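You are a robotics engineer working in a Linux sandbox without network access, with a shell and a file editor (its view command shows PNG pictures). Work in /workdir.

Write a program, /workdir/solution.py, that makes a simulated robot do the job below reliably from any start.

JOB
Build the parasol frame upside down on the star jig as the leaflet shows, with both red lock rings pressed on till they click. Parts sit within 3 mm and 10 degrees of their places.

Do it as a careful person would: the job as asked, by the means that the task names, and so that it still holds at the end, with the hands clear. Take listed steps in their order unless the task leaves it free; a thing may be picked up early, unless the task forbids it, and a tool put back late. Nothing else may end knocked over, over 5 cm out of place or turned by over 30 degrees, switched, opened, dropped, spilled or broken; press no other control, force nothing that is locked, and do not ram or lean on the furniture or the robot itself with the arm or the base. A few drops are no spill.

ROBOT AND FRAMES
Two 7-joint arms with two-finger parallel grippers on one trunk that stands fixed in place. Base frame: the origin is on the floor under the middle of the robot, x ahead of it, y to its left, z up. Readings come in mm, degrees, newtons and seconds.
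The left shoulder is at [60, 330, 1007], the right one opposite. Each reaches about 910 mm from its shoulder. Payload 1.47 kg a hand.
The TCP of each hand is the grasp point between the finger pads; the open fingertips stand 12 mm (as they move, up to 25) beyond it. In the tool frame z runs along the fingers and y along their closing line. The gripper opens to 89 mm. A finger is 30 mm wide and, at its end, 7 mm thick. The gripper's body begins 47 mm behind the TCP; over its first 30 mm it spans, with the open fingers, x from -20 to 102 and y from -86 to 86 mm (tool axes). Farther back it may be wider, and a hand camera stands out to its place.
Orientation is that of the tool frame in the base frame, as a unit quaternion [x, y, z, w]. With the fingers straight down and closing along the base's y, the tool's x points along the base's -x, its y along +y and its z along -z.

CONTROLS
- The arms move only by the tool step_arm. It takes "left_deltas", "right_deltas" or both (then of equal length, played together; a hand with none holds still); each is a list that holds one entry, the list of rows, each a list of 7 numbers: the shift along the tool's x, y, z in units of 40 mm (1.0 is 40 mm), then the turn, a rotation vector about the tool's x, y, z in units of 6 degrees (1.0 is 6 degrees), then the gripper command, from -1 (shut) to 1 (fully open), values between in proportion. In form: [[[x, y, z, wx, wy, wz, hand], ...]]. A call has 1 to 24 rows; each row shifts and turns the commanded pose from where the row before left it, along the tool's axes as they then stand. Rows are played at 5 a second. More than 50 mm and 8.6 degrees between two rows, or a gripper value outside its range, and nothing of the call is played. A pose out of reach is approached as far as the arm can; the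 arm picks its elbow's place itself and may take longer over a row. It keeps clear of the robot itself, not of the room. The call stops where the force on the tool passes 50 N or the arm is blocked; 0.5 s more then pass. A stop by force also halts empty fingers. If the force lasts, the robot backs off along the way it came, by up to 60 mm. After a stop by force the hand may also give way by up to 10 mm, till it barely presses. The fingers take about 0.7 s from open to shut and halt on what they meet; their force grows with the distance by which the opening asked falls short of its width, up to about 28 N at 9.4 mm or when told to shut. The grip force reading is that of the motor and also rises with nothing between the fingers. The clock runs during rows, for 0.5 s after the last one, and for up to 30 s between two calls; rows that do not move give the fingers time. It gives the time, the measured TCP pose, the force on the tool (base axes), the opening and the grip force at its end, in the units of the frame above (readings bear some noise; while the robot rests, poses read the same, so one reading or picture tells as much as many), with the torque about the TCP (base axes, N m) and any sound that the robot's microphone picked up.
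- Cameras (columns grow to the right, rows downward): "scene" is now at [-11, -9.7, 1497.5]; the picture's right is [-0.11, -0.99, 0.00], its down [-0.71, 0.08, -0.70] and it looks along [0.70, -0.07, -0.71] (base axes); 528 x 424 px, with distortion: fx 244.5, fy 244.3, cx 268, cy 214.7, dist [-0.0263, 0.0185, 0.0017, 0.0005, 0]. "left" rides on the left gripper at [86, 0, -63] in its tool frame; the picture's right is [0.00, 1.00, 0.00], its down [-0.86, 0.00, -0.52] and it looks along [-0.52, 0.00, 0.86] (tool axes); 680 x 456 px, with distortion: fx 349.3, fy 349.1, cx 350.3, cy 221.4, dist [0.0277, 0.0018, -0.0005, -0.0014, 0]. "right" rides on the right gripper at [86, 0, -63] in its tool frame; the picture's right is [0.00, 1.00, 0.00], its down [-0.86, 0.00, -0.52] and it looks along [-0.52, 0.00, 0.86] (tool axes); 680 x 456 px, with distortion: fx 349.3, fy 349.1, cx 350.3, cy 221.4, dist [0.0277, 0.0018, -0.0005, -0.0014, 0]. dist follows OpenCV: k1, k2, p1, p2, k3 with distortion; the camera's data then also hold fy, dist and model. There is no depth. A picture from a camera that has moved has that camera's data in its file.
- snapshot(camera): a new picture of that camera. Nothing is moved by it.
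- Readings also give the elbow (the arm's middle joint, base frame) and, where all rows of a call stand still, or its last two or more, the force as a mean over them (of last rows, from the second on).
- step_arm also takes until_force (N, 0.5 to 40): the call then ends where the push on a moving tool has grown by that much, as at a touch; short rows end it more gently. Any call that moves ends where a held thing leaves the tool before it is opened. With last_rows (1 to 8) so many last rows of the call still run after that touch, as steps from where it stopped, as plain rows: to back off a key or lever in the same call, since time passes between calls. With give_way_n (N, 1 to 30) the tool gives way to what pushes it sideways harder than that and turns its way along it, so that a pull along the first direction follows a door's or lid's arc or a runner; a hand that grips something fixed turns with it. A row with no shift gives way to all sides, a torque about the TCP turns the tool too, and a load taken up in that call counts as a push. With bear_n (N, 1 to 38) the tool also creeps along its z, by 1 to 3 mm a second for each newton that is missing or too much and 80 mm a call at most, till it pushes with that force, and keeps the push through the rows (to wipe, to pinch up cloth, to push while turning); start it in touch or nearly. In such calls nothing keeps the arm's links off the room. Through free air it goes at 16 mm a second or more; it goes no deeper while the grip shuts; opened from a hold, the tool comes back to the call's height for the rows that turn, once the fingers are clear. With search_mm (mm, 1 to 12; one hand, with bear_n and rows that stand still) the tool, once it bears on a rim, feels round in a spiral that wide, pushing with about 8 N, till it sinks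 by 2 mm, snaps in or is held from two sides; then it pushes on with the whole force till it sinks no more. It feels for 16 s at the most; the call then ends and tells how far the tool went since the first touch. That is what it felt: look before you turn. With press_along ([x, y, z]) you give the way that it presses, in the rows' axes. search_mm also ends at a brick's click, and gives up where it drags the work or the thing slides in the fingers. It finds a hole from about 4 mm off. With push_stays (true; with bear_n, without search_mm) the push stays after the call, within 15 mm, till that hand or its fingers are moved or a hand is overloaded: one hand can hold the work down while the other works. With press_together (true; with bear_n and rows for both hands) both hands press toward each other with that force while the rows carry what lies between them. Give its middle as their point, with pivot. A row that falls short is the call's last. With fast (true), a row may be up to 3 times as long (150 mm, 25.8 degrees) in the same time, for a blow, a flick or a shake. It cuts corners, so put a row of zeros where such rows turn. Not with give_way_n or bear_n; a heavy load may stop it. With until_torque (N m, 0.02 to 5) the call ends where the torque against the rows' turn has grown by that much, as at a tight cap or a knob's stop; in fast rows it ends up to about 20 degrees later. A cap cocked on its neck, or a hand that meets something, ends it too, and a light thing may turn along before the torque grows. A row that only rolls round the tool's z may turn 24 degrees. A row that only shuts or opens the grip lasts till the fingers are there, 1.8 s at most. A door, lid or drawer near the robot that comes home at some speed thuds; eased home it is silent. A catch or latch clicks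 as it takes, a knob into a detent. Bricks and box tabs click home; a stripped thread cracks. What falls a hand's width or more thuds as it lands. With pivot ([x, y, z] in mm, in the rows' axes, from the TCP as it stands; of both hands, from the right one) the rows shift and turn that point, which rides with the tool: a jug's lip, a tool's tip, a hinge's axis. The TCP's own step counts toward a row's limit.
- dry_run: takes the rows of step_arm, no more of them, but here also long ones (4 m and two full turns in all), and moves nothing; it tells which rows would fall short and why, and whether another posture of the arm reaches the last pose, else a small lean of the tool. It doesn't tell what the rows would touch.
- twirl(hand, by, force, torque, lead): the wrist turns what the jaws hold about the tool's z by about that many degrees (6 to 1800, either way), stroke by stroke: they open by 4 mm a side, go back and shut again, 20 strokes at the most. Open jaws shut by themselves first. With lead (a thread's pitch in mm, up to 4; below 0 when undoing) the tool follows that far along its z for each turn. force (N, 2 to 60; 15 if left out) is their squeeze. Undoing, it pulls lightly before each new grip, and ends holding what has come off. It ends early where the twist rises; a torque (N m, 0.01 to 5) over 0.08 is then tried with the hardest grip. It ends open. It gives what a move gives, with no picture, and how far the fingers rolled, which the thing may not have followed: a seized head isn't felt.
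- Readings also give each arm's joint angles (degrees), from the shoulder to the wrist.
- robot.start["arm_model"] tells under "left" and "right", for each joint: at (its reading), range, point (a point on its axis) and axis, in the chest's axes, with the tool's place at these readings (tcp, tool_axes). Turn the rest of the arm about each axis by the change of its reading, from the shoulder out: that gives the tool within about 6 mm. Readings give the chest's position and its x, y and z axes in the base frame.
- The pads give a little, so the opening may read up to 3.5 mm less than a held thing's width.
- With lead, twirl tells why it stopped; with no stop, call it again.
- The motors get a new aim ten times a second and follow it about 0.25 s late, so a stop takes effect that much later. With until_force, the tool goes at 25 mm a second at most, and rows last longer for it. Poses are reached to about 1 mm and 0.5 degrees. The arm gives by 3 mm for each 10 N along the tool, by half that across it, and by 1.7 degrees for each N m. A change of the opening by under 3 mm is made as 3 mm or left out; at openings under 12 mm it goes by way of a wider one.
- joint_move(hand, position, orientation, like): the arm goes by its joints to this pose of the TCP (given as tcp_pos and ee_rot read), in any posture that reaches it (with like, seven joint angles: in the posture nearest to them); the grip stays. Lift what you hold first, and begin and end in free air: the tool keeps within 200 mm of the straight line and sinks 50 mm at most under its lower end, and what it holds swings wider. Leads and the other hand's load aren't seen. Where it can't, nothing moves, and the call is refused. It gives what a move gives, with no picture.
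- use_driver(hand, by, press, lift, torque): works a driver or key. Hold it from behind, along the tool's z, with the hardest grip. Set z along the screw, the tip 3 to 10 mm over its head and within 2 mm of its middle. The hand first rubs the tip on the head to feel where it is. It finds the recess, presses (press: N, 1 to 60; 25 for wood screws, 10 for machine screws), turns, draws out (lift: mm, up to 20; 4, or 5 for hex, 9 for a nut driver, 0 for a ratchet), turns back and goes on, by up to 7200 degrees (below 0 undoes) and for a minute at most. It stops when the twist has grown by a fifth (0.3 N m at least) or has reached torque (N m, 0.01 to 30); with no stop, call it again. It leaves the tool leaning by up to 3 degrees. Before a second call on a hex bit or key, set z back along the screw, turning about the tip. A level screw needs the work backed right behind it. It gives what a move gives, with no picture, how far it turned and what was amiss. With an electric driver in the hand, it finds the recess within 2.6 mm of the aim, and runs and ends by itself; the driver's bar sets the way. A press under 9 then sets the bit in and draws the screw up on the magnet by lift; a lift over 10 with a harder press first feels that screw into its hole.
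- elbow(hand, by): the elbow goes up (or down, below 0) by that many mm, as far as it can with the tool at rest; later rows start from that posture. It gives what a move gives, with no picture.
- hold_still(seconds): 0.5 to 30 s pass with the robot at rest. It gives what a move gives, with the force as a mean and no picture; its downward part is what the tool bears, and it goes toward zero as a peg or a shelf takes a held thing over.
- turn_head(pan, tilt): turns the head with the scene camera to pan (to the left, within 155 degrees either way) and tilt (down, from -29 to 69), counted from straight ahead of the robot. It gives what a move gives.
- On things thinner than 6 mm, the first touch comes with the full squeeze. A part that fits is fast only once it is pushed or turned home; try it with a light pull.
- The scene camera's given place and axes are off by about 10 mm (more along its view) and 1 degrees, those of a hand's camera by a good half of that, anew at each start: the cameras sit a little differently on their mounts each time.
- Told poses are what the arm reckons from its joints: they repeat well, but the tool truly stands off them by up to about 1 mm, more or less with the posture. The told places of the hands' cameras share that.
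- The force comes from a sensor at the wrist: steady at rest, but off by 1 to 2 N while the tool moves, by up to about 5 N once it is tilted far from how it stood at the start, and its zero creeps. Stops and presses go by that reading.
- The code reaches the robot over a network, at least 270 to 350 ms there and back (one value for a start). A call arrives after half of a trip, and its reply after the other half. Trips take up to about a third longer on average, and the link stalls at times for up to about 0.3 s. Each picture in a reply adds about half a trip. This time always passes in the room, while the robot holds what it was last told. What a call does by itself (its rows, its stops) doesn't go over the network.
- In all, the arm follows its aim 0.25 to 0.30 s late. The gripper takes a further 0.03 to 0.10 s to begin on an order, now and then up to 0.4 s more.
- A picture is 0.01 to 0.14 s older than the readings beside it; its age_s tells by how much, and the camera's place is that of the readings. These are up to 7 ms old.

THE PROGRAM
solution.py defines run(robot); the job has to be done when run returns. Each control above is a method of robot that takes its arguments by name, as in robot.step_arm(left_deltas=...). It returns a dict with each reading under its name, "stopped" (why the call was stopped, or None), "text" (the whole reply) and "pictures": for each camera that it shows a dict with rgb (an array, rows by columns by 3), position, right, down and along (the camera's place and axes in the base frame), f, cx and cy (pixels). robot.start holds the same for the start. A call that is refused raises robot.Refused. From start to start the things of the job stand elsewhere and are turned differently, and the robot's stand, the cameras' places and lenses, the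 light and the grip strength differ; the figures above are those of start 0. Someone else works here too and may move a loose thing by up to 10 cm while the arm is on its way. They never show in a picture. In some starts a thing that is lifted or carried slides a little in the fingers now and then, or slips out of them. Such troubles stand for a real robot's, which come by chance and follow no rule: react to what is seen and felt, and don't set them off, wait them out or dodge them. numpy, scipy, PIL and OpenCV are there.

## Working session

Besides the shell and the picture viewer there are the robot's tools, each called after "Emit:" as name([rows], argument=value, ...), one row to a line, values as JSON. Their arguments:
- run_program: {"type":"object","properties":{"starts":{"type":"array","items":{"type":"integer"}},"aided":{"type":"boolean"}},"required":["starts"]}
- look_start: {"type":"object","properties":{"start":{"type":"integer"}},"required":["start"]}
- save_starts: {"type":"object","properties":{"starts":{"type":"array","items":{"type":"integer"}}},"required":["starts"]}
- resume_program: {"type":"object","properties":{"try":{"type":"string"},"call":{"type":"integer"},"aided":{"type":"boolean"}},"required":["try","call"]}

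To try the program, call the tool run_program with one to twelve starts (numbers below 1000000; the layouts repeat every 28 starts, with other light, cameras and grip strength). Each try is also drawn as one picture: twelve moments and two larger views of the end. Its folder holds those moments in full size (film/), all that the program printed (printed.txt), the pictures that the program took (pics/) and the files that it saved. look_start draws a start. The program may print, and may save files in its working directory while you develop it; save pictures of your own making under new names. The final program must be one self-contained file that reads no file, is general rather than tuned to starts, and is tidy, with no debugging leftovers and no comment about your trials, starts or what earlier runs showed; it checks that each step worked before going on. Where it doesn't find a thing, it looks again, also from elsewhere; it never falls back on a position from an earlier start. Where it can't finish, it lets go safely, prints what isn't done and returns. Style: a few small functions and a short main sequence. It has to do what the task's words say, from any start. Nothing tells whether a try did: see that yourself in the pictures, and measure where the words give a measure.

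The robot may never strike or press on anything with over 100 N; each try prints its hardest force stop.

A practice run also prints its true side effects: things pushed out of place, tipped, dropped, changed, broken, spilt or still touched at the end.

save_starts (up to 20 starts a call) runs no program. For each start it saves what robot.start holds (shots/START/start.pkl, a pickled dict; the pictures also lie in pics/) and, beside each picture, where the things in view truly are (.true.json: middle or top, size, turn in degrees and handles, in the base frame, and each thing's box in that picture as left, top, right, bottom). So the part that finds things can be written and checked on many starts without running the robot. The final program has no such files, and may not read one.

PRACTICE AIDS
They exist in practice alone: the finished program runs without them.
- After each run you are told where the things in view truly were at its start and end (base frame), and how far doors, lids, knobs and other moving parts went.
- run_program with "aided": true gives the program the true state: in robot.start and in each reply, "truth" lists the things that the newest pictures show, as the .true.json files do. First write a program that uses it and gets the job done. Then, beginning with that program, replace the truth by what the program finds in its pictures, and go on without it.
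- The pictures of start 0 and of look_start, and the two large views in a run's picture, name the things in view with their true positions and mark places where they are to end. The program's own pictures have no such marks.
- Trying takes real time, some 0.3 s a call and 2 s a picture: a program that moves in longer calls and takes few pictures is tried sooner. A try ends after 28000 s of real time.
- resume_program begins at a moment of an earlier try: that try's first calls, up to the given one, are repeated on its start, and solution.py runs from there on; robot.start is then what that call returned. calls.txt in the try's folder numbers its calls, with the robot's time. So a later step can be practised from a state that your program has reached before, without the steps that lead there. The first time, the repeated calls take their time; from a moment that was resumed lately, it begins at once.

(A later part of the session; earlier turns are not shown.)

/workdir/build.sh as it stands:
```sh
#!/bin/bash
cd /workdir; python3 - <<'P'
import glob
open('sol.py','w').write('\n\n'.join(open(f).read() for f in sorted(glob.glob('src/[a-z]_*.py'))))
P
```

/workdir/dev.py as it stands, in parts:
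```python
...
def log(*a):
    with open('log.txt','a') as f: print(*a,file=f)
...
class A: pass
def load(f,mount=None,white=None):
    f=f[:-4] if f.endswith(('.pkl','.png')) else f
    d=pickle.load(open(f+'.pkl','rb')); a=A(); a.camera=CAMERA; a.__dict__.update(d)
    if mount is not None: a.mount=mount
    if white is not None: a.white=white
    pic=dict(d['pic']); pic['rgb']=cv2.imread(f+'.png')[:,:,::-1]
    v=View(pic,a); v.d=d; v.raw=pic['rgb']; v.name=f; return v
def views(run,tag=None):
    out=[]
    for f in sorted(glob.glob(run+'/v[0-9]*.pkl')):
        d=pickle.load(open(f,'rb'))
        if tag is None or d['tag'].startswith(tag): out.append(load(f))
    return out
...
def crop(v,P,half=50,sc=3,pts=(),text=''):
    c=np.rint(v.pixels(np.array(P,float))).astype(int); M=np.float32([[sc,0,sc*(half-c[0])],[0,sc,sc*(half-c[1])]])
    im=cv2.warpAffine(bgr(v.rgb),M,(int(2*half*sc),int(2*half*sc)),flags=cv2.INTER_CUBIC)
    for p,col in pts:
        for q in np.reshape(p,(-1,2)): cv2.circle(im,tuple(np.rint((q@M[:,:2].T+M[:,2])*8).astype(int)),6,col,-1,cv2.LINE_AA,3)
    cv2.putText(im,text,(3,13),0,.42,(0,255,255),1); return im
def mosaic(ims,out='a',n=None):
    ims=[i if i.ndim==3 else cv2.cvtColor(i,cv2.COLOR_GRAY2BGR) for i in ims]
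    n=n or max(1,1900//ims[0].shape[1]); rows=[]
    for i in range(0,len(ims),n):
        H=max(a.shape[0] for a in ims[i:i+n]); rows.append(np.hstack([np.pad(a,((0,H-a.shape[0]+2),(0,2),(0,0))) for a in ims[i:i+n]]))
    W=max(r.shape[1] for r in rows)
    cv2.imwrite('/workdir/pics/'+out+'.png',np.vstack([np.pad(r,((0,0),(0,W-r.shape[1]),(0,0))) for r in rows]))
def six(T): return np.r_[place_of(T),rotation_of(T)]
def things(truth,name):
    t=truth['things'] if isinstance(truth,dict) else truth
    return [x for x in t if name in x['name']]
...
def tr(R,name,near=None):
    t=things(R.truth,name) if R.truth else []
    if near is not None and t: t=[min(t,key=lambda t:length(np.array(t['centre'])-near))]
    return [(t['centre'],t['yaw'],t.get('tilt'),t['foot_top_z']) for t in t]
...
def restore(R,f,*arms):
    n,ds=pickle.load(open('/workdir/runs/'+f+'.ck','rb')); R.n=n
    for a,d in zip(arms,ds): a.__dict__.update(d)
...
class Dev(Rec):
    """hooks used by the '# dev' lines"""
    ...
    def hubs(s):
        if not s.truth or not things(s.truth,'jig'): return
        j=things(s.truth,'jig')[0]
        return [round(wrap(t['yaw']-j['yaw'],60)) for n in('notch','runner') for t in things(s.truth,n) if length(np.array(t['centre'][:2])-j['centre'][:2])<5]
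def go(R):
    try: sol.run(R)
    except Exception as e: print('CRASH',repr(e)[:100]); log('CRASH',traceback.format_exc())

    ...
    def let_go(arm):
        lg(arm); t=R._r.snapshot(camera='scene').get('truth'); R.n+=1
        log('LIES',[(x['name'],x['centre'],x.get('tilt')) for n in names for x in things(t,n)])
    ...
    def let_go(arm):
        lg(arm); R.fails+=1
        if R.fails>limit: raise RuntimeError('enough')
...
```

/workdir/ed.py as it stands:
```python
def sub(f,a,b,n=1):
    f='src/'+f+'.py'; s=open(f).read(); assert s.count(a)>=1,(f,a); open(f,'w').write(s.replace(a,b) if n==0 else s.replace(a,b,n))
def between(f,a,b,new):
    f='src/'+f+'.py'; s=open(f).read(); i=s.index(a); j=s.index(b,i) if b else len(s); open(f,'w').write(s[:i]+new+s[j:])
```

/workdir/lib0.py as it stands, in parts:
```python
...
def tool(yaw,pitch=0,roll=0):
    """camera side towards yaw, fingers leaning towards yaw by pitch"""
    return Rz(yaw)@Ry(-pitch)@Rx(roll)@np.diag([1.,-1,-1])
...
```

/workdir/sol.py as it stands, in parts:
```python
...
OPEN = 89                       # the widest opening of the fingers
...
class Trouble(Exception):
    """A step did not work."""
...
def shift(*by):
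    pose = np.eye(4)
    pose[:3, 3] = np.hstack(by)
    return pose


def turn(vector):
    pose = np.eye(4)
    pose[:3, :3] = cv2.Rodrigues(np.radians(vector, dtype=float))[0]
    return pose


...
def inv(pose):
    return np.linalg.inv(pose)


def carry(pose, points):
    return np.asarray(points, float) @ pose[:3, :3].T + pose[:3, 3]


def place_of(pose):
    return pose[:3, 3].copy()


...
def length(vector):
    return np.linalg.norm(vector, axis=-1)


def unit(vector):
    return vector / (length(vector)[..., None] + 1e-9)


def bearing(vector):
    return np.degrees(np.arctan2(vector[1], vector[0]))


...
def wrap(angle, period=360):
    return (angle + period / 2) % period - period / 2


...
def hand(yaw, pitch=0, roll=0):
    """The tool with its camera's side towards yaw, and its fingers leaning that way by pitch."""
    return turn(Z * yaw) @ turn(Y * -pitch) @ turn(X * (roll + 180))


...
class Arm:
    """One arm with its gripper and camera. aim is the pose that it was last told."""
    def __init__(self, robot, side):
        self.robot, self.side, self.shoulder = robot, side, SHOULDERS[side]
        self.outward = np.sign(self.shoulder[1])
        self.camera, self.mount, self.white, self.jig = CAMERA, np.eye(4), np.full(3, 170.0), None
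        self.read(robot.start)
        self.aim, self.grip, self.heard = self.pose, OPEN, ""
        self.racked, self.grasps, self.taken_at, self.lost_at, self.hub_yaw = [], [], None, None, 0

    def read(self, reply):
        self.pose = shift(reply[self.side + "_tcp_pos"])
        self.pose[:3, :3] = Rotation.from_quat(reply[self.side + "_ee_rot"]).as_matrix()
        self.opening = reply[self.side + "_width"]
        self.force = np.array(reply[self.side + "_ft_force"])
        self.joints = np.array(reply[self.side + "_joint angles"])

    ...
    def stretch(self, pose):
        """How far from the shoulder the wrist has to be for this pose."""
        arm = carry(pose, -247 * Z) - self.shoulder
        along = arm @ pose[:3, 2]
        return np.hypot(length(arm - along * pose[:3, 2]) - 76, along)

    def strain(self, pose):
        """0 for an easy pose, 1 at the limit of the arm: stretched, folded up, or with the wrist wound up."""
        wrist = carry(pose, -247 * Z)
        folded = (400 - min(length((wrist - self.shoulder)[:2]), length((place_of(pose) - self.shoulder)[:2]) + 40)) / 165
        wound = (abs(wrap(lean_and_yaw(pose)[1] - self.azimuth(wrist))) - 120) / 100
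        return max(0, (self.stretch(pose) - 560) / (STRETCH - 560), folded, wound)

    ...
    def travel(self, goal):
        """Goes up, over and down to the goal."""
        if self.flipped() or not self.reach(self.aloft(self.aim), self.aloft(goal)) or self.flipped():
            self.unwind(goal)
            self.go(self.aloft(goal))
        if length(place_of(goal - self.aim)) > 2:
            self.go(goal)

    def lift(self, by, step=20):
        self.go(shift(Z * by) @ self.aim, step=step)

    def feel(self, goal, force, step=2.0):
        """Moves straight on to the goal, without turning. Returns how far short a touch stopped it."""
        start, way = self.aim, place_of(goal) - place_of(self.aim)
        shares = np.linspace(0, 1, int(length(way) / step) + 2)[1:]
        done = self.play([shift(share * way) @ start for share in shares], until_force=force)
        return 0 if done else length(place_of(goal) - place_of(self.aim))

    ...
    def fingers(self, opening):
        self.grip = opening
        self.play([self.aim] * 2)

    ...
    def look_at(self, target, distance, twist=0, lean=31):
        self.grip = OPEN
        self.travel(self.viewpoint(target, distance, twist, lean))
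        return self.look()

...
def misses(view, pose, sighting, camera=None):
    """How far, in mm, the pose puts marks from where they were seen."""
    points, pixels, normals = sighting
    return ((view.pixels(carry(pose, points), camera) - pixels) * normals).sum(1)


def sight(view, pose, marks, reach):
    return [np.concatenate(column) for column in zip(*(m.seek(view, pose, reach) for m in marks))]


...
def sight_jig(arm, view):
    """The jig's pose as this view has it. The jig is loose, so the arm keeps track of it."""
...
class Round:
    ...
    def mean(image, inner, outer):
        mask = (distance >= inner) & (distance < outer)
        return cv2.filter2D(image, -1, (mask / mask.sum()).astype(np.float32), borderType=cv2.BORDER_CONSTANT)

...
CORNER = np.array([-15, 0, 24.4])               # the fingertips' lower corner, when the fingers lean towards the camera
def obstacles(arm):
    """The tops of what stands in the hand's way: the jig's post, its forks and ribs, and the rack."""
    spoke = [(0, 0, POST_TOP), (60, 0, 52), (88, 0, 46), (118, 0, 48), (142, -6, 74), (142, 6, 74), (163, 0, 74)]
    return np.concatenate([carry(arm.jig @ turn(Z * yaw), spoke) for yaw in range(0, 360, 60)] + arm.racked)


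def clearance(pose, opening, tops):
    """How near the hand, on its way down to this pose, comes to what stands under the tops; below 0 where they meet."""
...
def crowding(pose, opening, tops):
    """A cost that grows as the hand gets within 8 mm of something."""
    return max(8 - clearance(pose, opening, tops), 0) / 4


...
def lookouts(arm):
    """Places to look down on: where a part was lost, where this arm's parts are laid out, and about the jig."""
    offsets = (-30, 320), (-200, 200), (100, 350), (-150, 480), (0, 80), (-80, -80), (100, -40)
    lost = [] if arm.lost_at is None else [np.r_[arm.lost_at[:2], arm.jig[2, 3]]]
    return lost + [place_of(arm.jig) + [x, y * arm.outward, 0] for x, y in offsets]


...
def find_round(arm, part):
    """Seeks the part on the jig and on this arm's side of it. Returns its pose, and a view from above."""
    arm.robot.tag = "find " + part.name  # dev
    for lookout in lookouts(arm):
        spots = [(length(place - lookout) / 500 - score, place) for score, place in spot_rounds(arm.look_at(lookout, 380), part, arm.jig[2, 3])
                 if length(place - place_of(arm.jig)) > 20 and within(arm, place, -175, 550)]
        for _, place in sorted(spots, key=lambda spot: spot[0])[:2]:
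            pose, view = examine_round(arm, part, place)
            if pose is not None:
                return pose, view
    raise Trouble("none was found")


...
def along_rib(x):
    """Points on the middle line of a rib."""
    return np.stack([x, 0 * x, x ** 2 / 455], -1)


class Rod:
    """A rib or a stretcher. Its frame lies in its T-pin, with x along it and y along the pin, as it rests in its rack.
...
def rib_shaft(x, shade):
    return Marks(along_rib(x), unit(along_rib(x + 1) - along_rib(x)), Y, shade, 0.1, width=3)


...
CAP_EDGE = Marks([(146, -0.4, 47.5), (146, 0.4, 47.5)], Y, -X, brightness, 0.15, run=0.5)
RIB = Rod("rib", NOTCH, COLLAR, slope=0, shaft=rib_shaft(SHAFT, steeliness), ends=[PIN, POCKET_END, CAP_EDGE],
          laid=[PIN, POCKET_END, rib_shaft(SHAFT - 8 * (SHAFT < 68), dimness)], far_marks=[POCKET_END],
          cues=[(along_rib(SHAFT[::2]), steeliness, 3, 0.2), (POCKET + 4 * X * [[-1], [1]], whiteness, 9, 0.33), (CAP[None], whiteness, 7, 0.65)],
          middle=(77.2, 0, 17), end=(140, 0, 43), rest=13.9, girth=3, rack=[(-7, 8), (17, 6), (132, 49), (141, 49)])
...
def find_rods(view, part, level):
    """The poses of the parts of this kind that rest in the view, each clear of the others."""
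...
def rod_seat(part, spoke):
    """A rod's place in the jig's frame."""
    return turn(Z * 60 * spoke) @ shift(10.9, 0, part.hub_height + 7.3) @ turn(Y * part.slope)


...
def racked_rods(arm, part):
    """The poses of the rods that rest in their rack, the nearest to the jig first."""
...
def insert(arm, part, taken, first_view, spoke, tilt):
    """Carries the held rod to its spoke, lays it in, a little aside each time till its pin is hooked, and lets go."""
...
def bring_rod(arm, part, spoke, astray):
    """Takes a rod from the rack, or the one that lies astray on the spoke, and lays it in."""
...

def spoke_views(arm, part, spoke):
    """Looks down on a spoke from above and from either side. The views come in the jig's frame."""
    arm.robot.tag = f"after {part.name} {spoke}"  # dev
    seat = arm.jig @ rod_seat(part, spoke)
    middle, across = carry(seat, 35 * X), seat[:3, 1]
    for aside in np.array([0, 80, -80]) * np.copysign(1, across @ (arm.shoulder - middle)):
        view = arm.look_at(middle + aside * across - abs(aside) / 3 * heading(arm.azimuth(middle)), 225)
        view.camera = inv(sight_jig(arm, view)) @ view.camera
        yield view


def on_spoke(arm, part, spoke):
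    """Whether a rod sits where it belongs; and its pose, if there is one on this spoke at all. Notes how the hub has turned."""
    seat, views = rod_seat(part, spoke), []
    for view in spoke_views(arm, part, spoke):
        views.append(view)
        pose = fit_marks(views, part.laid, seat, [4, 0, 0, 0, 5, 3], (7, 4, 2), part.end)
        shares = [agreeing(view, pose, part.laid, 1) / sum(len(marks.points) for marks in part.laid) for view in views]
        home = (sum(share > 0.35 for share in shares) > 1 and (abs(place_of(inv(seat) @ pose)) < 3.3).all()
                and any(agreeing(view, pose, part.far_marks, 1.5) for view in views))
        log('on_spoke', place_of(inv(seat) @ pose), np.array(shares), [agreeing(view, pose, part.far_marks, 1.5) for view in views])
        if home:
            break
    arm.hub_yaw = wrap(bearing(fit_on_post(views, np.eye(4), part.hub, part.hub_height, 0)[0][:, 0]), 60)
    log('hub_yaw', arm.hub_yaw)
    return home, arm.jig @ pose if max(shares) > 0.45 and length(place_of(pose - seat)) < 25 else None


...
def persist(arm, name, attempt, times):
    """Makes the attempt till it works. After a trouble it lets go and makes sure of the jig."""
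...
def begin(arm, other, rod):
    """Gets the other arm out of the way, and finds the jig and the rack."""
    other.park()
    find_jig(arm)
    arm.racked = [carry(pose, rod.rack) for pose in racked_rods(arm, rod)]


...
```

View /workdir/pics/a.png

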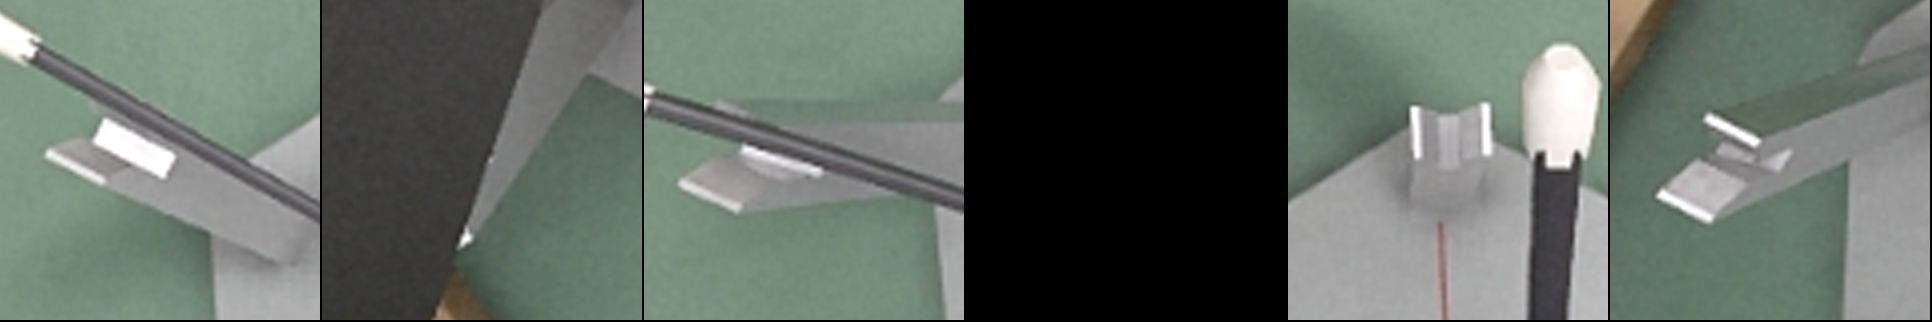

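```bash
cd /workdir && cat > t_nudge.py <<'P'
from dev import *
sol.log=lambda *x:0
class Rb: start={'left_tcp_pos':[0,0,0],'left_ee_rot':[0,1,0,0],'left_width':88,'left_ft_force':[0,0,0],'left_joint angles':[0]*7}
a=Arm(Rb,'left')
for J in ((665,-115,-90),(715,-15,-90),(665,-65,-90),(615,-115,-90),(665,-115,-60),(415,-15,-90),(446,35,98),(565,35,-90)):
    a.jig=shift(J[0],J[1],745.8)@turn(Z*J[2]); tops=obstacles(a); out=[]
    for k in range(6):
        ways=[]
        for x,yaw,pitch in itertools.product((95,105,115),range(-30,31,10),range(0,71,5)):
            pose=a.jig@rod_seat(RIB,k)@shift(along_rib(np.array(x))-4*Z)@hand(yaw,pitch)@shift(-CORNER)
            if max(a.strain(pose),a.strain(shift(Z*25)@pose))<.97 and clearance(pose,22,tops[:1])>5: ways.append((abs(yaw)/10+a.strain(pose),x,yaw,pitch))
        out.append(min(ways)[1:] if ways else None)
    print(J,out)
P
python3 t_nudge.py; cat > t_outer.py <<'P'
from dev import *
sol.log=lambda *x:0
OUT=rib_shaft(np.arange(90,127,4.),dimness)
rows=[]
for run in sorted(glob.glob('runs/051*')+glob.glob('runs/044*')+glob.glob('runs/040*')+glob.glob('runs/034*')):
    G={}
    for v in views(run,'after rib'):
        k=int(v.d['tag'].split()[2]); a=A(); a.jig=v.d['jig']; jig=sight_jig(a,v); S=jig@rod_seat(RIB,k)
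        m=misses(v,S,sight(v,S,[OUT],10))
        G.setdefault(k,[]).append((len(m),round(float(np.median(m)),1) if len(m) else None))
    for k,g in G.items():
        rows.append(g)
        if any(n<5 or abs(m)>1.3 for n,m in g): print(run[5:],k,g)
print(len(rows))
P
python3 t_outer.py
```

```text
(665, -115, -90) [(115, 10, 45), (95, -20, 45), (115, -10, 45), (115, 0, 0), (115, 0, 0), (115, 0, 0)]
(715, -15, -90) [(115, 10, 45), (105, 0, 40), (115, -10, 45), (115, 0, 0), (115, 0, 0), (115, 0, 0)]
(665, -65, -90) [(105, 0, 40), (105, 0, 40), (105, 0, 40), (115, 0, 0), (115, 0, 0), (115, 0, 0)]
(615, -115, -90) [(105, 0, 40), (105, 0, 40), (105, 0, 40), (115, 0, 0), (115, 0, 0), (115, 0, 0)]
(665, -115, -60) [(115, 10, 45), (115, -10, 45), (115, -20, 50), (115, 0, 0), (115, 0, 0), (115, 20, 50)]
(415, -15, -90) [(95, 0, 0), (95, 0, 0), (95, 0, 0), (115, 0, 0), (115, 0, 0), (95, 0, 0)]
(446, 35, 98) [(115, 0, 0), (115, 0, 0), (95, 0, 0), (95, 0, 0), (95, 0, 0), (95, 0, 0)]
(565, 35, -90) [(95, 0, 10), (95, 0, 20), (95, 0, 10), (95, 0, 0), (115, 0, 0), (95, 0, 0)]
034_start18 0 [(10, 0.0), (3, 0.0)]
034_start18 4 [(10, -0.0), (2, 0.2)]
034_start23 0 [(10, 0.3), (0, None)]
034_start23 4 [(10, -0.4), (0, None)]
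034_start27 0 [(10, 0.2), (3, 0.3)]
034_start27 2 [(10, -0.7), (4, -0.7)]
034_start27 4 [(9, 0.4), (2, 0.7)]
034_start9 0 [(10, -0.6), (0, None)]
034_start9 4 [(9, 0.4), (0, None)]
040_start30 0 [(10, -0.0), (3, -0.2)]
040_start30 4 [(10, 0.1), (3, 0.5)]
040_start35 0 [(10, 0.1), (0, None)]
040_start35 2 [(10, -0.3), (2, -0.3)]
040_start35 4 [(10, -0.3), (0, None)]
040_start44 0 [(10, 0.3), (3, 0.2)]
040_start44 4 [(10, 0.6), (3, 0.9)]
040_start45 0 [(10, 0.1), (1, -0.0)]
040_start45 2 [(10, 0.1), (0, None)]
040_start45 4 [(10, 0.3), (1, 0.5)]
040_start51 0 [(10, -0.1), (0, None)]
040_start51 4 [(9, 0.3), (0, None)]
044_start53 0 [(10, -0.2), (0, None)]
044_start53 4 [(10, 0.1), (0, None)]
044_start71 0 [(10, -0.1), (3, -0.2)]
044_start71 4 [(10, -0.4), (3, -0.2)]
044_start75 0 [(10, 0.1), (0, None)]
044_start75 4 [(10, 0.1), (0, None)]
044_start76 0 [(10, -0.0), (0, None)]
044_start76 4 [(10, 0.6), (0, None)]
051_start105 0 [(10, -0.4), (0, None)]
051_start105 4 [(10, 0.2), (0, None)]
051_start57 0 [(10, -0.1), (4, -0.2)]
051_start57 4 [(10, 0.3), (4, 0.9)]
051_start61 1 [(10, -0.6), (0, None)]
051_start61 3 [(9, -0.3), (2, -0.2)]
051_start61 4 [(10, -0.6), (1, -0.6)]
051_start62 0 [(10, 0.4), (0, None)]
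051_start62 2 [(10, -0.5), (2, -0.4)]
051_start62 4 [(10, 0.7), (1, 0.9)]
051_start63 0 [(10, 0.1), (0, None)]
051_start63 4 [(10, 0.3), (1, 0.5)]
051_start64 0 [(10, 0.4), (0, None)]
051_start64 4 [(9, -0.3), (1, -0.3)]
051_start69 1 [(7, -0.0), (1, -0.0)]
051_start69 3 [(8, -0.4), (3, -0.4)]
051_start69 4 [(10, 0.4), (3, 0.7)]
051_start74 0 [(10, 4.0), (0, None), (10, 1.3), (10, 4.0), (0, None), (10, 1.2), (10, 4.0), (0, None), (10, 1.3), (10, 4.0), (0, None), (10, 1.3)]
051_start74 2 [(10, -0.2), (4, -0.2)]
051_start74 4 [(10, -0.3), (2, -0.4)]
051_start79 0 [(10, -0.3), (2, -0.3)]
051_start79 4 [(9, -0.4), (2, -0.1)]
051_start80 0 [(10, 0.4), (2, 0.5)]
051_start80 2 [(10, 0.4), (2, 0.6)]
051_start80 4 [(10, -0.2), (2, 0.0)]
051_start82 0 [(10, -0.2), (1, -0.4)]
051_start82 4 [(10, 0.4), (1, 0.6)]
051_start83 0 [(10, 0.4), (1, 0.4)]
051_start83 2 [(10, 0.0), (3, 0.0)]
051_start83 4 [(10, -0.5), (0, None)]
150
```

```bash
cd /workdir && python3 - <<'P'
from ed import *
sub('d_rods','''RIB = Rod(''','''OUTER_SHAFT = rib_shaft(np.r_[90:127:4.0], dimness)
RIB = Rod(''')
sub('e_rods','''def spoke_views(arm, part, spoke):''','''def centre_rib(arm, spoke):
    """Draws a rib that has caught on a prong of its fork onto the line, between fingers that do not quite shut."""
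    tops = obstacles(arm)
    tops = tops[tops[:, 2] > arm.jig[2, 3] + 60]
    ways = [(arm.jig @ rod_seat(RIB, spoke) @ shift(along_rib(np.array(x))) @ hand(yaw, pitch) @ shift(-CORNER), abs(yaw))
            for x in (95, 100) for yaw in range(-30, 31, 10) for pitch in range(10, 61, 5)]
    ways = [way for way in ways if arm.strain(way[0]) < 0.97 and clearance(way[0], 20, tops) > 3]
    if not ways:
        raise Trouble("it has caught on its fork, out of reach")
    pose, askew = min(ways, key=lambda way: arm.strain(way[0]) + way[1] / 10 + crowding(way[0], 20, tops))
    log('centre', six(inv(arm.jig @ rod_seat(RIB, spoke)) @ pose), askew)
    arm.grip = 20
    arm.travel(shift(Z * 25) @ pose)
    if arm.feel(pose, 3, step=3) < 6:
        arm.fingers(4 + askew / 4)
        arm.fingers(20)
    arm.lift(40)


def off_line(view, seat):
    """Whether the view from above shows a rib's outer part beside the line."""
    aside = misses(view, seat, sight(view, seat, [OUTER_SHAFT], 10))
    return len(aside) > 4 and abs(np.median(aside)) > 2


def spoke_views(arm, part, spoke):''')
sub('e_rods','''    for view in spoke_views(arm, part, spoke):
        views.append(view)
''','''    for view in spoke_views(arm, part, spoke):
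        if part is RIB and not views and off_line(view, seat):
            centre_rib(arm, spoke)
            raise Trouble("it had caught on its fork")
        views.append(view)
''')
sub('e_rods','''    for lookout in lookouts(arm):
        rods = find_rods(arm.look_at(lookout, 330), part, arm.jig[2, 3] + part.rest)
        rods = [pose for pose in rods if length(place_of(pose - arm.jig)) > 100]
        if rods:
            return sorted(rods, key=lambda pose: length(place_of(pose - arm.jig)))
''','''    for lookout in arm.rack_at + lookouts(arm):
        rods = find_rods(arm.look_at(lookout, 330), part, arm.jig[2, 3] + part.rest)
        rods = [pose for pose in rods if length(place_of(pose - arm.jig)) > 100]
        if rods:
            arm.rack_at = [np.mean([carry(pose, part.middle * X) for pose in rods], 0)]
            return sorted(rods, key=lambda pose: length(place_of(pose - arm.jig)))
''')
sub('a_base',"self.racked, self.grasps, self.taken_at, self.lost_at, self.hub_yaw = [], [], None, None, 0","self.racked, self.rack_at, self.grasps, self.taken_at, self.lost_at, self.hub_yaw = [], [], [], None, None, 0")
sub('f_main','''    arm.racked = [carry(pose, rod.rack) for pose in racked_rods(arm, rod)]
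''','''    rods = racked_rods(arm, rod)
    arm.racked = [carry(pose, rod.rack) for pose in (rods if len(rods) == 6 else racked_rods(arm, rod))]
''')
P
./build.sh; cat > t_nudge.py <<'P'
from dev import *
class Rb: start={'left_tcp_pos':[0,0,0],'left_ee_rot':[0,1,0,0],'left_width':88,'left_ft_force':[0,0,0],'left_joint angles':[0]*7}
a=Arm(Rb,'left')
class Stop(Exception): pass
def lg(_,s,k): raise Stop(f"x{s[0]:.0f}/{k}")
sol.log=lg
for J in ((665,-115,-90),(715,-15,-90),(665,-65,-90),(615,-115,-90),(665,-115,-60),(415,-15,-90),(446,35,98),(565,35,-90),(577,-9,-172)):
    a.jig=shift(J[0],J[1],745.8)@turn(Z*J[2]); out=[]
    for k in range(6):
        try: centre_rib(a,k)
        except (Stop,Trouble) as e: out.append(str(e))
    print(J,out)
P
python3 t_nudge.py; grep -n "RES rib 1\|^#7[0-9] \|^#6[89] " runs/051_start74/log.txt | cut -c1-130; grep CHECK runs/051_start74/log.txt
```

```text
(665, -115, -90) ['x89/20', 'x89/20', 'x89/20', 'x106/0', 'x106/0', 'x91/30']
(715, -15, -90) ['x93/10', 'x89/20', 'x93/10', 'x106/0', 'x103/0', 'x106/0']
(665, -65, -90) ['x93/0', 'x93/0', 'x93/0', 'x103/0', 'x103/0', 'x103/0']
(615, -115, -90) ['x96/0', 'x93/0', 'x96/0', 'x103/0', 'x103/0', 'x103/0']
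(665, -115, -60) ['x89/20', 'x89/20', 'x89/20', 'x106/0', 'x106/0', 'x89/20']
(415, -15, -90) ['x103/0', 'x103/0', 'x103/0', 'x103/0', 'x103/0', 'x103/0']
(446, 35, 98) ['x103/0', 'x103/0', 'x103/0', 'x103/0', 'x103/0', 'x103/0']
(565, 35, -90) ['x103/0', 'x101/0', 'x103/0', 'x103/0', 'x103/0', 'x103/0']
(577, -9, -172) ['x103/0', 'x103/0', 'x98/0', 'x98/0', 'x103/0', 'x103/0']
82:#68 step_arm left n=11 {'until_force': 4} t=151.3 [739.3, -71.8, 843.7] F [0.4, -0.1, 1.4] w 2.4 gf 24.2 j [60, 75, -54, 50, 18
84:#69 step_arm left n=6  t=153.4 [740.3, -71.1, 844.0] F [-1.2, -1.3, 1.4] w 2.4 gf 24.7 j [60, 75, -54, 49, 18, 48, 67]  
85:#70 step_arm left n=5  t=155.3 [740.8, -70.7, 843.6] F [-2.5, -1.9, 1.1] w 2.4 gf 24.1 j [60, 75, -54, 49, 18, 48, 67]  
87:#71 step_arm left n=4  t=156.9 [738.8, -70.9, 843.7] F [1.2, 0.3, 1.9] w 2.4 gf 24.7 j [61, 75, -55, 50, 17, 48, 68]  
88:#72 step_arm left n=2  t=158.3 [739.0, -71.9, 843.3] F [0.5, -0.4, 0.1] w 12.8 gf 0.0 j [61, 75, -55, 50, 17, 48, 68]  
89:#73 step_arm left n=6  t=160.4 [738.8, -72.1, 883.2] F [0.5, -0.3, 0.0] w 12.8 gf 0.1 j [61, 72, -55, 49, 16, 52, 66]  
90:#74 step_arm left n=17  t=164.6 [670.3, -70.4, 924.8] F [0.6, -0.3, 0.5] w 88.8 gf 0.1 j [52, 37, -23, 88, 25, 28, -15]  
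91:#75 step_arm left n=4  t=166.3 [670.7, -69.3, 893.2] F [0.7, -0.3, 0.7] w 88.8 gf 0.1 j [51, 39, -21, 89, 26, 24, -17]  
92:#76 look v019 left after rib 0
94:#77 step_arm left n=9  t=169.5 [606.9, 11.4, 924.3] F [0.9, -0.3, 0.5] w 88.8 gf 0.1 j [56, 19, -26, 115, 21, 18, -15]  
95:#78 step_arm left n=4  t=171.2 [607.0, 11.2, 893.3] F [0.7, -0.2, 0.4] w 88.8 gf 0.0 j [55, 22, -24, 116, 27, 14, -20]  
96:#79 look v020 left after rib 0
157:RES rib 1 [81.9 -3.1 51.9] [766.0, 831.0] -2 4 hubs [1]
CHECK notch 49
CHECK rib6 277
CHECK lockingthenotch 325
CHECK runner 382
CHECK stretcher6 544
```

```bash
cd /workdir && cat > solution.py <<'P'
import sys; sys.path.insert(0,'/workdir')
from dev import *
def run(robot):
    R=Dev(robot); L=Arm(R,'left'); Rt=Arm(R,'right'); restore(R,'051_start74/notch',L,Rt); R.n=73
    L.read(robot.start); L.aim=L.pose; L.grip=13
    def attempt():
        home,astray=on_spoke(L,RIB,0); print(home,astray is not None,tr(R,'curved rib',carry(L.jig@rod_seat(RIB,0),RIB.middle)),R.hubs()); return home
    persist(L,'rib',attempt,3)
P
```

```text
(no output)
```

Emit:
resume_program(try="051_start74", call=73, aided=true)

```text
start 74: the program crashed; ended at 239 s after 39 calls; force stops 0; side effects: none; picture: runs/052_start74/film.png
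truly, at the start (base frame, mm): star jig middle [665.0, -115.0, 797.0], turned -90.0 degrees; wide notch middle [540.0, 99.0, 759.0], turned 143.0 degrees; wide runner middle [560.0, -466.0, 767.0], turned -108.0 degrees; curved rib middle [671.0, 233.0, 785.0], turned 1.0 degrees; curved rib middle [672.0, 207.0, 785.0], turned 1.0 degrees; curved rib middle [672.0, 181.0, 785.0], turned 1.0 degrees; curved rib middle [673.0, 155.0, 785.0], turned 1.0 degrees; silver stretcher middle [690.0, -412.0, 761.0], turned -3.0 degrees; curved rib middle [673.0, 129.0, 785.0], turned 1.0 degrees; silver stretcher middle [688.0, -438.0, 761.0], turned -3.0 degrees; curved rib middle [674.0, 103.0, 785.0], turned 1.0 degrees; silver stretcher middle [687.0, -464.0, 761.0], turned -3.0 degrees; red lock ring middle [673.0, 144.0, 753.0], turned 47.0 degrees; red lock ring middle [544.0, -324.0, 750.0], turned 61.0 degrees
truly, at the end (base frame, mm): star jig middle [665.0, -115.0, 797.0], turned -90.0 degrees; wide notch middle [665.0, -114.0, 770.0], turned 153.0 degrees; wide runner middle [560.0, -466.0, 767.0], turned -108.0 degrees; curved rib middle [671.0, 232.0, 785.0], turned 1.0 degrees; silver stretcher middle [694.0, -334.0, 761.0], turned -3.0 degrees; curved rib middle [671.0, 206.0, 785.0], turned 1.0 degrees; silver stretcher middle [693.0, -360.0, 761.0], turned -3.0 degrees; curved rib middle [671.0, 180.0, 785.0], turned 1.0 degrees; silver stretcher middle [691.0, -386.0, 761.0], turned -3.0 degrees; curved rib middle [672.0, 154.0, 785.0], turned 1.0 degrees; silver stretcher middle [690.0, -412.0, 761.0], turned -3.0 degrees; curved rib middle [672.0, 128.0, 785.0], turned 1.0 degrees; silver stretcher middle [688.0, -438.0, 761.0], turned -3.0 degrees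; curved rib middle [745.0, -72.0, 763.0], turned 26.0 degrees; silver stretcher middle [687.0, -464.0, 761.0], turned -3.0 degrees; red lock ring middle [672.0, 144.0, 753.0], turned 47.0 degrees
rib: it had caught on its fork
rib: it had caught on its fork
rib: it had caught on its fork
Traceback (most recent call last):
  File "solution.py", line 8, in run
    persist(L,'rib',attempt,3)
    ~~~~~~~^^^^^^^^^^^^^^^^^^^
  File "/workdir/sol.py", line 1337, in persist
    raise Trouble(f"{name}: no attempt worked")
sol.Trouble: rib: no attempt worked
```

```bash
cd /workdir && cut -c1-190 runs/052_start74/log.txt | head -24; python3 - <<'P'
from dev import *
ims=[]
for v in views('runs/052_start74'):
    J=v.d['jig']; print(v.d['tag'],[(t['centre'],t['yaw'],t['tilt']) for t in things(v.d['truth'],'curved rib') if t['centre'][1]<50])
    if 'after' in v.d['tag']: ims.append(crop(v,carry(J,[60,0,30]),230,1.35))
mosaic(ims,n=3)
P
```

```text
#74 step_arm left n=17  t=164.6 [671.7, -69.0, 925.0] F [0.6, -0.4, 0.4] w 88.8 gf 0.1 j [52, 37, -23, 88, 25, 28, -16]  
#75 step_arm left n=4  t=166.3 [671.3, -68.8, 893.2] F [0.7, -0.2, 0.6] w 88.8 gf 0.1 j [51, 39, -21, 89, 27, 25, -17]  
#76 look v000 left after rib 0
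centre [ 88.75   2.27  47.7  157.19 -27.72  65.11] 20
#77 step_arm left n=14  t=170.6 [750.3, -62.8, 925.8] F [0.7, -0.3, 0.4] w 20.4 gf 0.0 j [64, 63, -53, 65, 16, 36, 45]  
#78 step_arm left n=5  t=172.4 [750.8, -62.8, 840.4] F [0.5, -0.3, 0.5] w 20.4 gf 0.0 j [64, 71, -52, 66, 20, 29, 48]  
#79 step_arm left n=9 {'until_force': 3} t=175.1 [750.8, -62.8, 814.3] F [0.5, -0.4, 0.4] w 20.4 gf 0.1 j [64, 74, -52, 65, 20, 27, 49]  
#80 step_arm left n=2  t=176.5 [751.1, -62.8, 814.8] F [0.7, -0.5, 0.7] w 8.8 gf 0.1 j [64, 74, -52, 65, 20, 27, 49]  
#81 step_arm left n=2  t=178.0 [751.1, -62.8, 814.7] F [0.5, -0.4, 0.4] w 19.6 gf 0.1 j [64, 74, -52, 65, 20, 27, 49]  
#82 step_arm left n=6  t=180.0 [751.1, -62.4, 854.5] F [0.7, -0.4, 0.1] w 19.6 gf 0.1 j [64, 69, -52, 66, 19, 30, 47]  
TROUBLE rib it had caught on its fork
#83 step_arm left n=2  t=181.5 [751.1, -62.4, 854.3] F [0.6, -0.4, 0.1] w 29.6 gf 0.1 j [64, 70, -52, 66, 19, 30, 47]  
#84 step_arm left n=7  t=183.7 [751.0, -62.4, 924.8] F [0.4, -0.4, 0.1] w 29.6 gf 0.0 j [64, 63, -54, 64, 17, 36, 45]  
#85 step_arm left n=13  t=187.8 [632.9, -90.5, 978.1] F [0.7, -0.1, 0.5] w 88.8 gf 0.0 j [59, 30, -28, 90, 23, 33, -14]  
#86 look v001 left check
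#87 step_arm left n=6  t=190.3 [671.8, -69.2, 924.7] F [0.7, 0.0, 0.6] w 88.8 gf 0.1 j [53, 37, -24, 88, 27, 28, -17]  
#88 step_arm left n=4  t=192.0 [672.4, -69.9, 893.6] F [0.6, -0.1, 0.6] w 88.8 gf 0.1 j [52, 40, -22, 89, 28, 25, -18]  
#89 look v002 left after rib 0
centre [ 88.75   2.27  47.7  157.19 -27.72  65.11] 20
#90 step_arm left n=14  t=196.2 [750.6, -62.7, 925.4] F [0.8, -0.3, 0.3] w 20.4 gf 0.1 j [65, 64, -56, 65, 20, 36, 44]  
#91 step_arm left n=5  t=198.1 [751.4, -62.8, 839.5] F [0.5, -0.4, 0.4] w 20.4 gf 0.0 j [64, 71, -53, 66, 21, 28, 47]  
#92 step_arm left n=9 {'until_force': 3} t=200.7 [750.9, -62.9, 815.4] F [0.8, -0.3, 0.4] w 20.4 gf 0.0 j [64, 74, -52, 65, 21, 27, 49]  
#93 step_arm left n=2  t=202.2 [750.8, -62.9, 815.2] F [0.7, -0.3, 0.3] w 8.8 gf 0.1 j [64, 74, -52, 65, 21, 27, 49]  
#94 step_arm left n=2  t=203.7 [750.8, -62.9, 815.2] F [0.7, -0.2, 0.1] w 20.0 gf 0.1 j [64, 74, -52, 65, 21, 27, 49]  
after rib 0 [([738.0, -76.0, 798.0], 28.0, 4)]
check [([745.0, -72.0, 763.0], 26.0, 26)]
after rib 0 [([745.0, -72.0, 763.0], 26.0, 26)]
check [([745.0, -72.0, 763.0], 26.0, 26)]
after rib 0 [([745.0, -72.0, 763.0], 26.0, 26)]
check [([745.0, -72.0, 763.0], 26.0, 26)]
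```

View /workdir/pics/a.png

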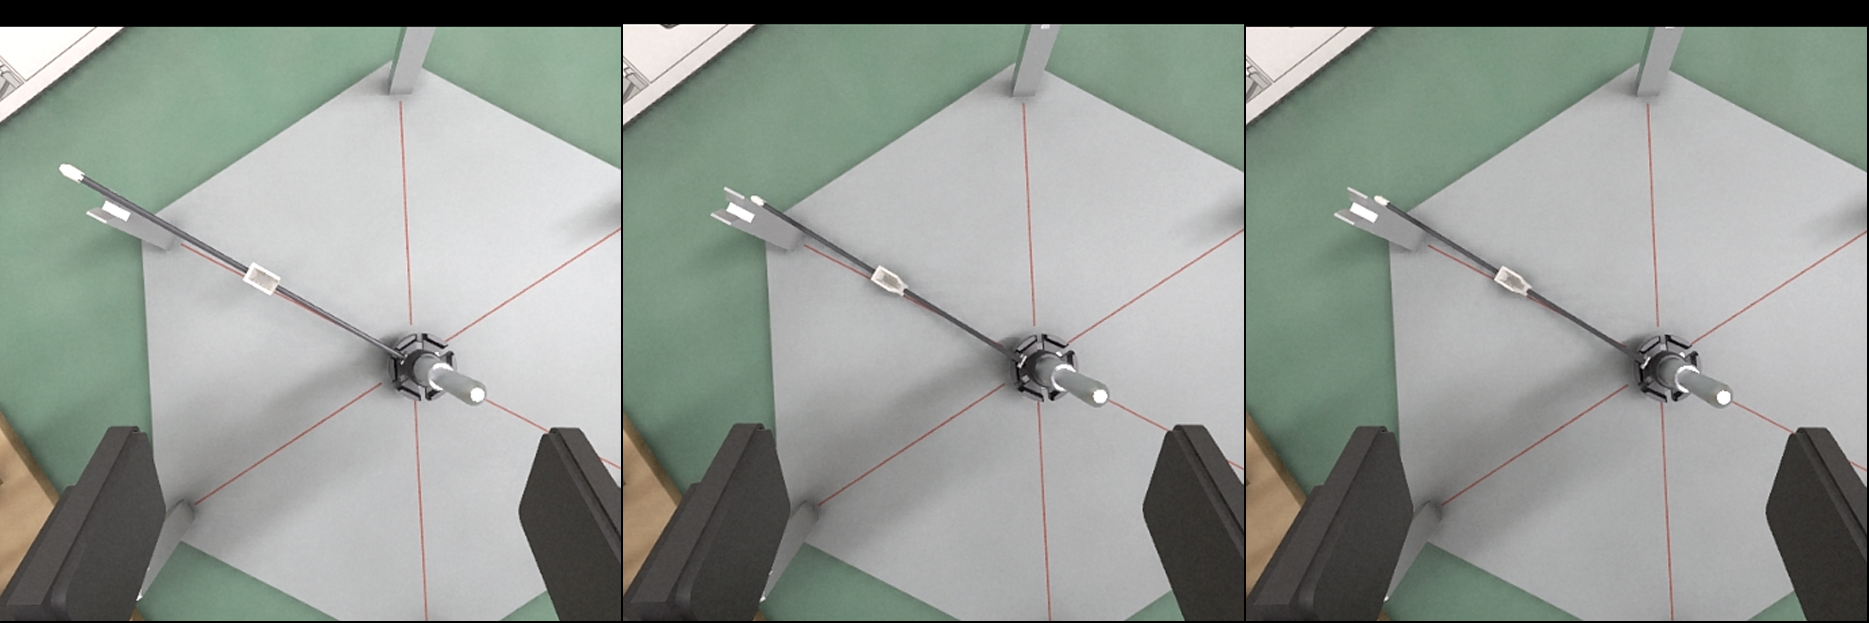

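```bash
cd /workdir && cat > t_far5.py <<'P'
from dev import *
class Rb: start={'left_tcp_pos':[0,0,0],'left_ee_rot':[0,1,0,0],'left_width':88,'left_ft_force':[0,0,0],'left_joint angles':[0]*7,'right_tcp_pos':[0,0,0],'right_ee_rot':[0,1,0,0],'right_width':88,'right_ft_force':[0,0,0],'right_joint angles':[0]*7}
for side in ('left','right'):
  a=Arm(Rb,side)
  for J in ((665,-115,-90),(715,-15,-90),(665,-65,-90),(615,-115,-90),(665,-15,-90),(665,85,-90)):
    a.jig=shift(J[0],J[1],745.8)@turn(Z*J[2]); tops=obstacles(a)
    for k in (1,2,3):
        out=[]
        for roll in (0,5):
          row=[]
          for lift in range(2,40,6):
            best=999
            for pitch,r in itertools.product(range(-10,31,5),{roll,-roll}):
                grip=shift(along_rib(np.array(88+pitch/4))-9*Z)@hand(0,pitch); tilt=turn(Y*-lift)@turn(unit(RIB.end)*r)
                place=a.jig@rod_seat(RIB,k)@tilt@grip@shift(-CORNER)
                if clearance(place,3,tops[:1])>8: best=min(best,max(a.stretch(place),a.stretch(shift(Z*20)@place)))
            row.append(round(best))
          out.append(row)
        if out[0][0]>636: print(side,J,'yaw',-90+60*k,*out)
P
python3 t_far5.py; python3 - <<'P'
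from dev import *
import re
for run in ['051_start74','051_start79','034_start23','034_start18','040_start51','034_start9','040_start44']:
    plans=[[float(x) for x in re.findall(r'-?\d+\.?\d*',l)][9:] for l in open(f'runs/{run}/log.txt') if l.startswith('plan')]
    for k,p in enumerate(plans[:6]):
        if len(p)==3 and p[1]<-5:
            v=views('runs/'+run,f'inhand rib {k}')[-1]; t=min([t for t in things(v.d['truth'],'curved rib') if 'holder' not in t['name']],key=lambda t:length(np.array(t['centre'])-place_of(v.tool)))
            F=v.d['jig']@turn(Z*60*k); H=inv(F)@v.tool@v.d['extra']['held']
            print(run,k,p,'true yaw',round(wrap(t['yaw']-bearing(F[:,0])),1),'model yaw',round(bearing(H[:,0]),1),'true mid y',carry(inv(F),t['centre'])[1].round(1),'model',carry(H,RIB.middle)[1].round(1),'end',carry(H,RIB.end)[1].round(1))
P
```

```text
left (665, -115, -90) yaw -30 [662, 655, 648, 639, 596, 578, 570] [661, 654, 646, 638, 596, 578, 570]
left (665, -115, -90) yaw 30 [667, 665, 662, 659, 640, 632, 630] [648, 646, 643, 640, 621, 613, 611]
left (715, -15, -90) yaw -30 [651, 644, 637, 629, 586, 568, 559] [651, 644, 637, 629, 586, 568, 559]
left (715, -15, -90) yaw 30 [654, 651, 647, 643, 616, 604, 600] [638, 634, 630, 626, 600, 588, 583]
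left (665, -65, -90) yaw 30 [638, 635, 632, 629, 607, 597, 594] [620, 617, 613, 610, 588, 579, 576]
right (715, -15, -90) yaw -30 [640, 637, 633, 628, 600, 587, 583] [624, 620, 616, 612, 584, 571, 566]
right (715, -15, -90) yaw 30 [638, 631, 623, 615, 572, 555, 546] [637, 630, 623, 615, 572, 555, 546]
right (715, -15, -90) yaw 90 [642, 640, 637, 634, 613, 604, 601] [624, 621, 618, 615, 594, 586, 582]
right (665, 85, -90) yaw -30 [649, 647, 644, 641, 620, 611, 608] [631, 628, 625, 622, 601, 593, 589]
right (665, 85, -90) yaw 30 [645, 638, 630, 622, 579, 561, 553] [644, 637, 630, 621, 579, 561, 553]
right (665, 85, -90) yaw 90 [647, 643, 639, 635, 607, 594, 589] [631, 627, 623, 619, 591, 578, 573]
051_start74 0 [-4.36, -25.98, -2.53] true yaw -2.1 model yaw -1.6 true mid y 0.6 model -1.1 end -0.4
051_start74 4 [0.0, -26.0, 0.0] true yaw 0.9 model yaw 0.0 true mid y 0.5 model 1.3 end 1.3
051_start74 5 [0.0, -26.0, 0.0] true yaw -0.1 model yaw -0.0 true mid y -0.1 model 0.1 end -0.0
051_start79 0 [-4.67, -7.99, -1.8] true yaw -2.1 model yaw -1.7 true mid y 0.4 model -0.6 end -0.3
051_start79 5 [0.0, -14.0, 0.0] true yaw 0.0 model yaw 0.2 true mid y 0.5 model 1.3 end 1.4
034_start18 0 [-4.95, -19.99, -0.87] true yaw -0.1 model yaw 0.1 true mid y 2.6 model 1.0 end 3.2
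034_start18 4 [0.0, -26.0, 0.0] true yaw 0.9 model yaw 0.2 true mid y 0.2 model 0.8 end 0.9
034_start18 5 [0.0, -26.0, 0.0] true yaw -0.1 model yaw 0.2 true mid y -0.2 model 0.1 end 0.2
040_start51 0 [-4.67, -7.99, -1.8] true yaw -2.1 model yaw -1.5 true mid y -0.8 model -0.7 end -0.2
040_start51 5 [0.0, -14.0, 0.0] true yaw 0.9 model yaw -0.1 true mid y 0.4 model 0.5 end 0.4
```

```bash
cd /workdir && cat > solution.py <<'P'
import sys; sys.path.insert(0,'/workdir')
from dev import *
def run(robot):
    R=Dev(robot); R.last_step=1; go(R)
    L=Arm(R,'left'); Rt=Arm(R,'right'); n,ds=pickle.load(open('notch.ck','rb')); L.__dict__.update(ds[0]); L.read(R.last) ; L.aim=L.pose; L.grip=OPEN
    rng=np.random.default_rng(int(abs(robot.start['left_tcp_pos'][0])*10))
    conds=[(26,0,-3),(26,0,3),(26,-5,0),(26,5,0),(26,-5,3),(26,5,-3),(32,0,0),(26,-5,-3),(26,5,3),(32,0,2),(32,0,-2)]
    for spoke in (0,5,4,1,3,2):
        lift,roll,off=conds[rng.integers(len(conds))]
        def rod_grip(arm,part,pose,spoke):
            ways=[]; tops=obstacles(arm)
            tilt=turn(Z*np.degrees(off/100))@turn(Y*-lift)@turn(unit(part.end)*roll)
            for pitch in range(-10,31,5):
                grip=shift(along_rib(np.array(88+pitch/4))-9*Z)@hand(0,pitch)@shift(-CORNER)
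                place=arm.jig@rod_seat(part,spoke)@tilt@grip
                strain=max(map(arm.strain,(pose@grip,shift(Z*70)@pose@grip,place,shift(Z*20)@place)))
                if strain<.97 and clearance(place,3,tops[:1])>8: ways.append((strain**2+abs(pitch-30)/30,grip,tilt))
            if not ways: raise Trouble('reach')
            return min(ways,key=lambda w:w[0])[1:]
        sol.rod_grip=rod_grip
        try:
            bring_rod(L,RIB,spoke,None)
            v=next(spoke_views(L,RIB,spoke)); F=L.jig@turn(Z*60*spoke); t=tr(R,'curved rib',carry(F,[85,0,40]))[0]
            aim=[x for x in views('.',f'inhand rib {spoke}')][-1]
            log('TRIAL',lift,roll,off,'y',carry(inv(F),t[0])[1].round(1),'tilt',t[2],R.hubs())
        except Trouble as e:
            log('SKIP',e); let_go(L)
P
```

```text
(no output)
```

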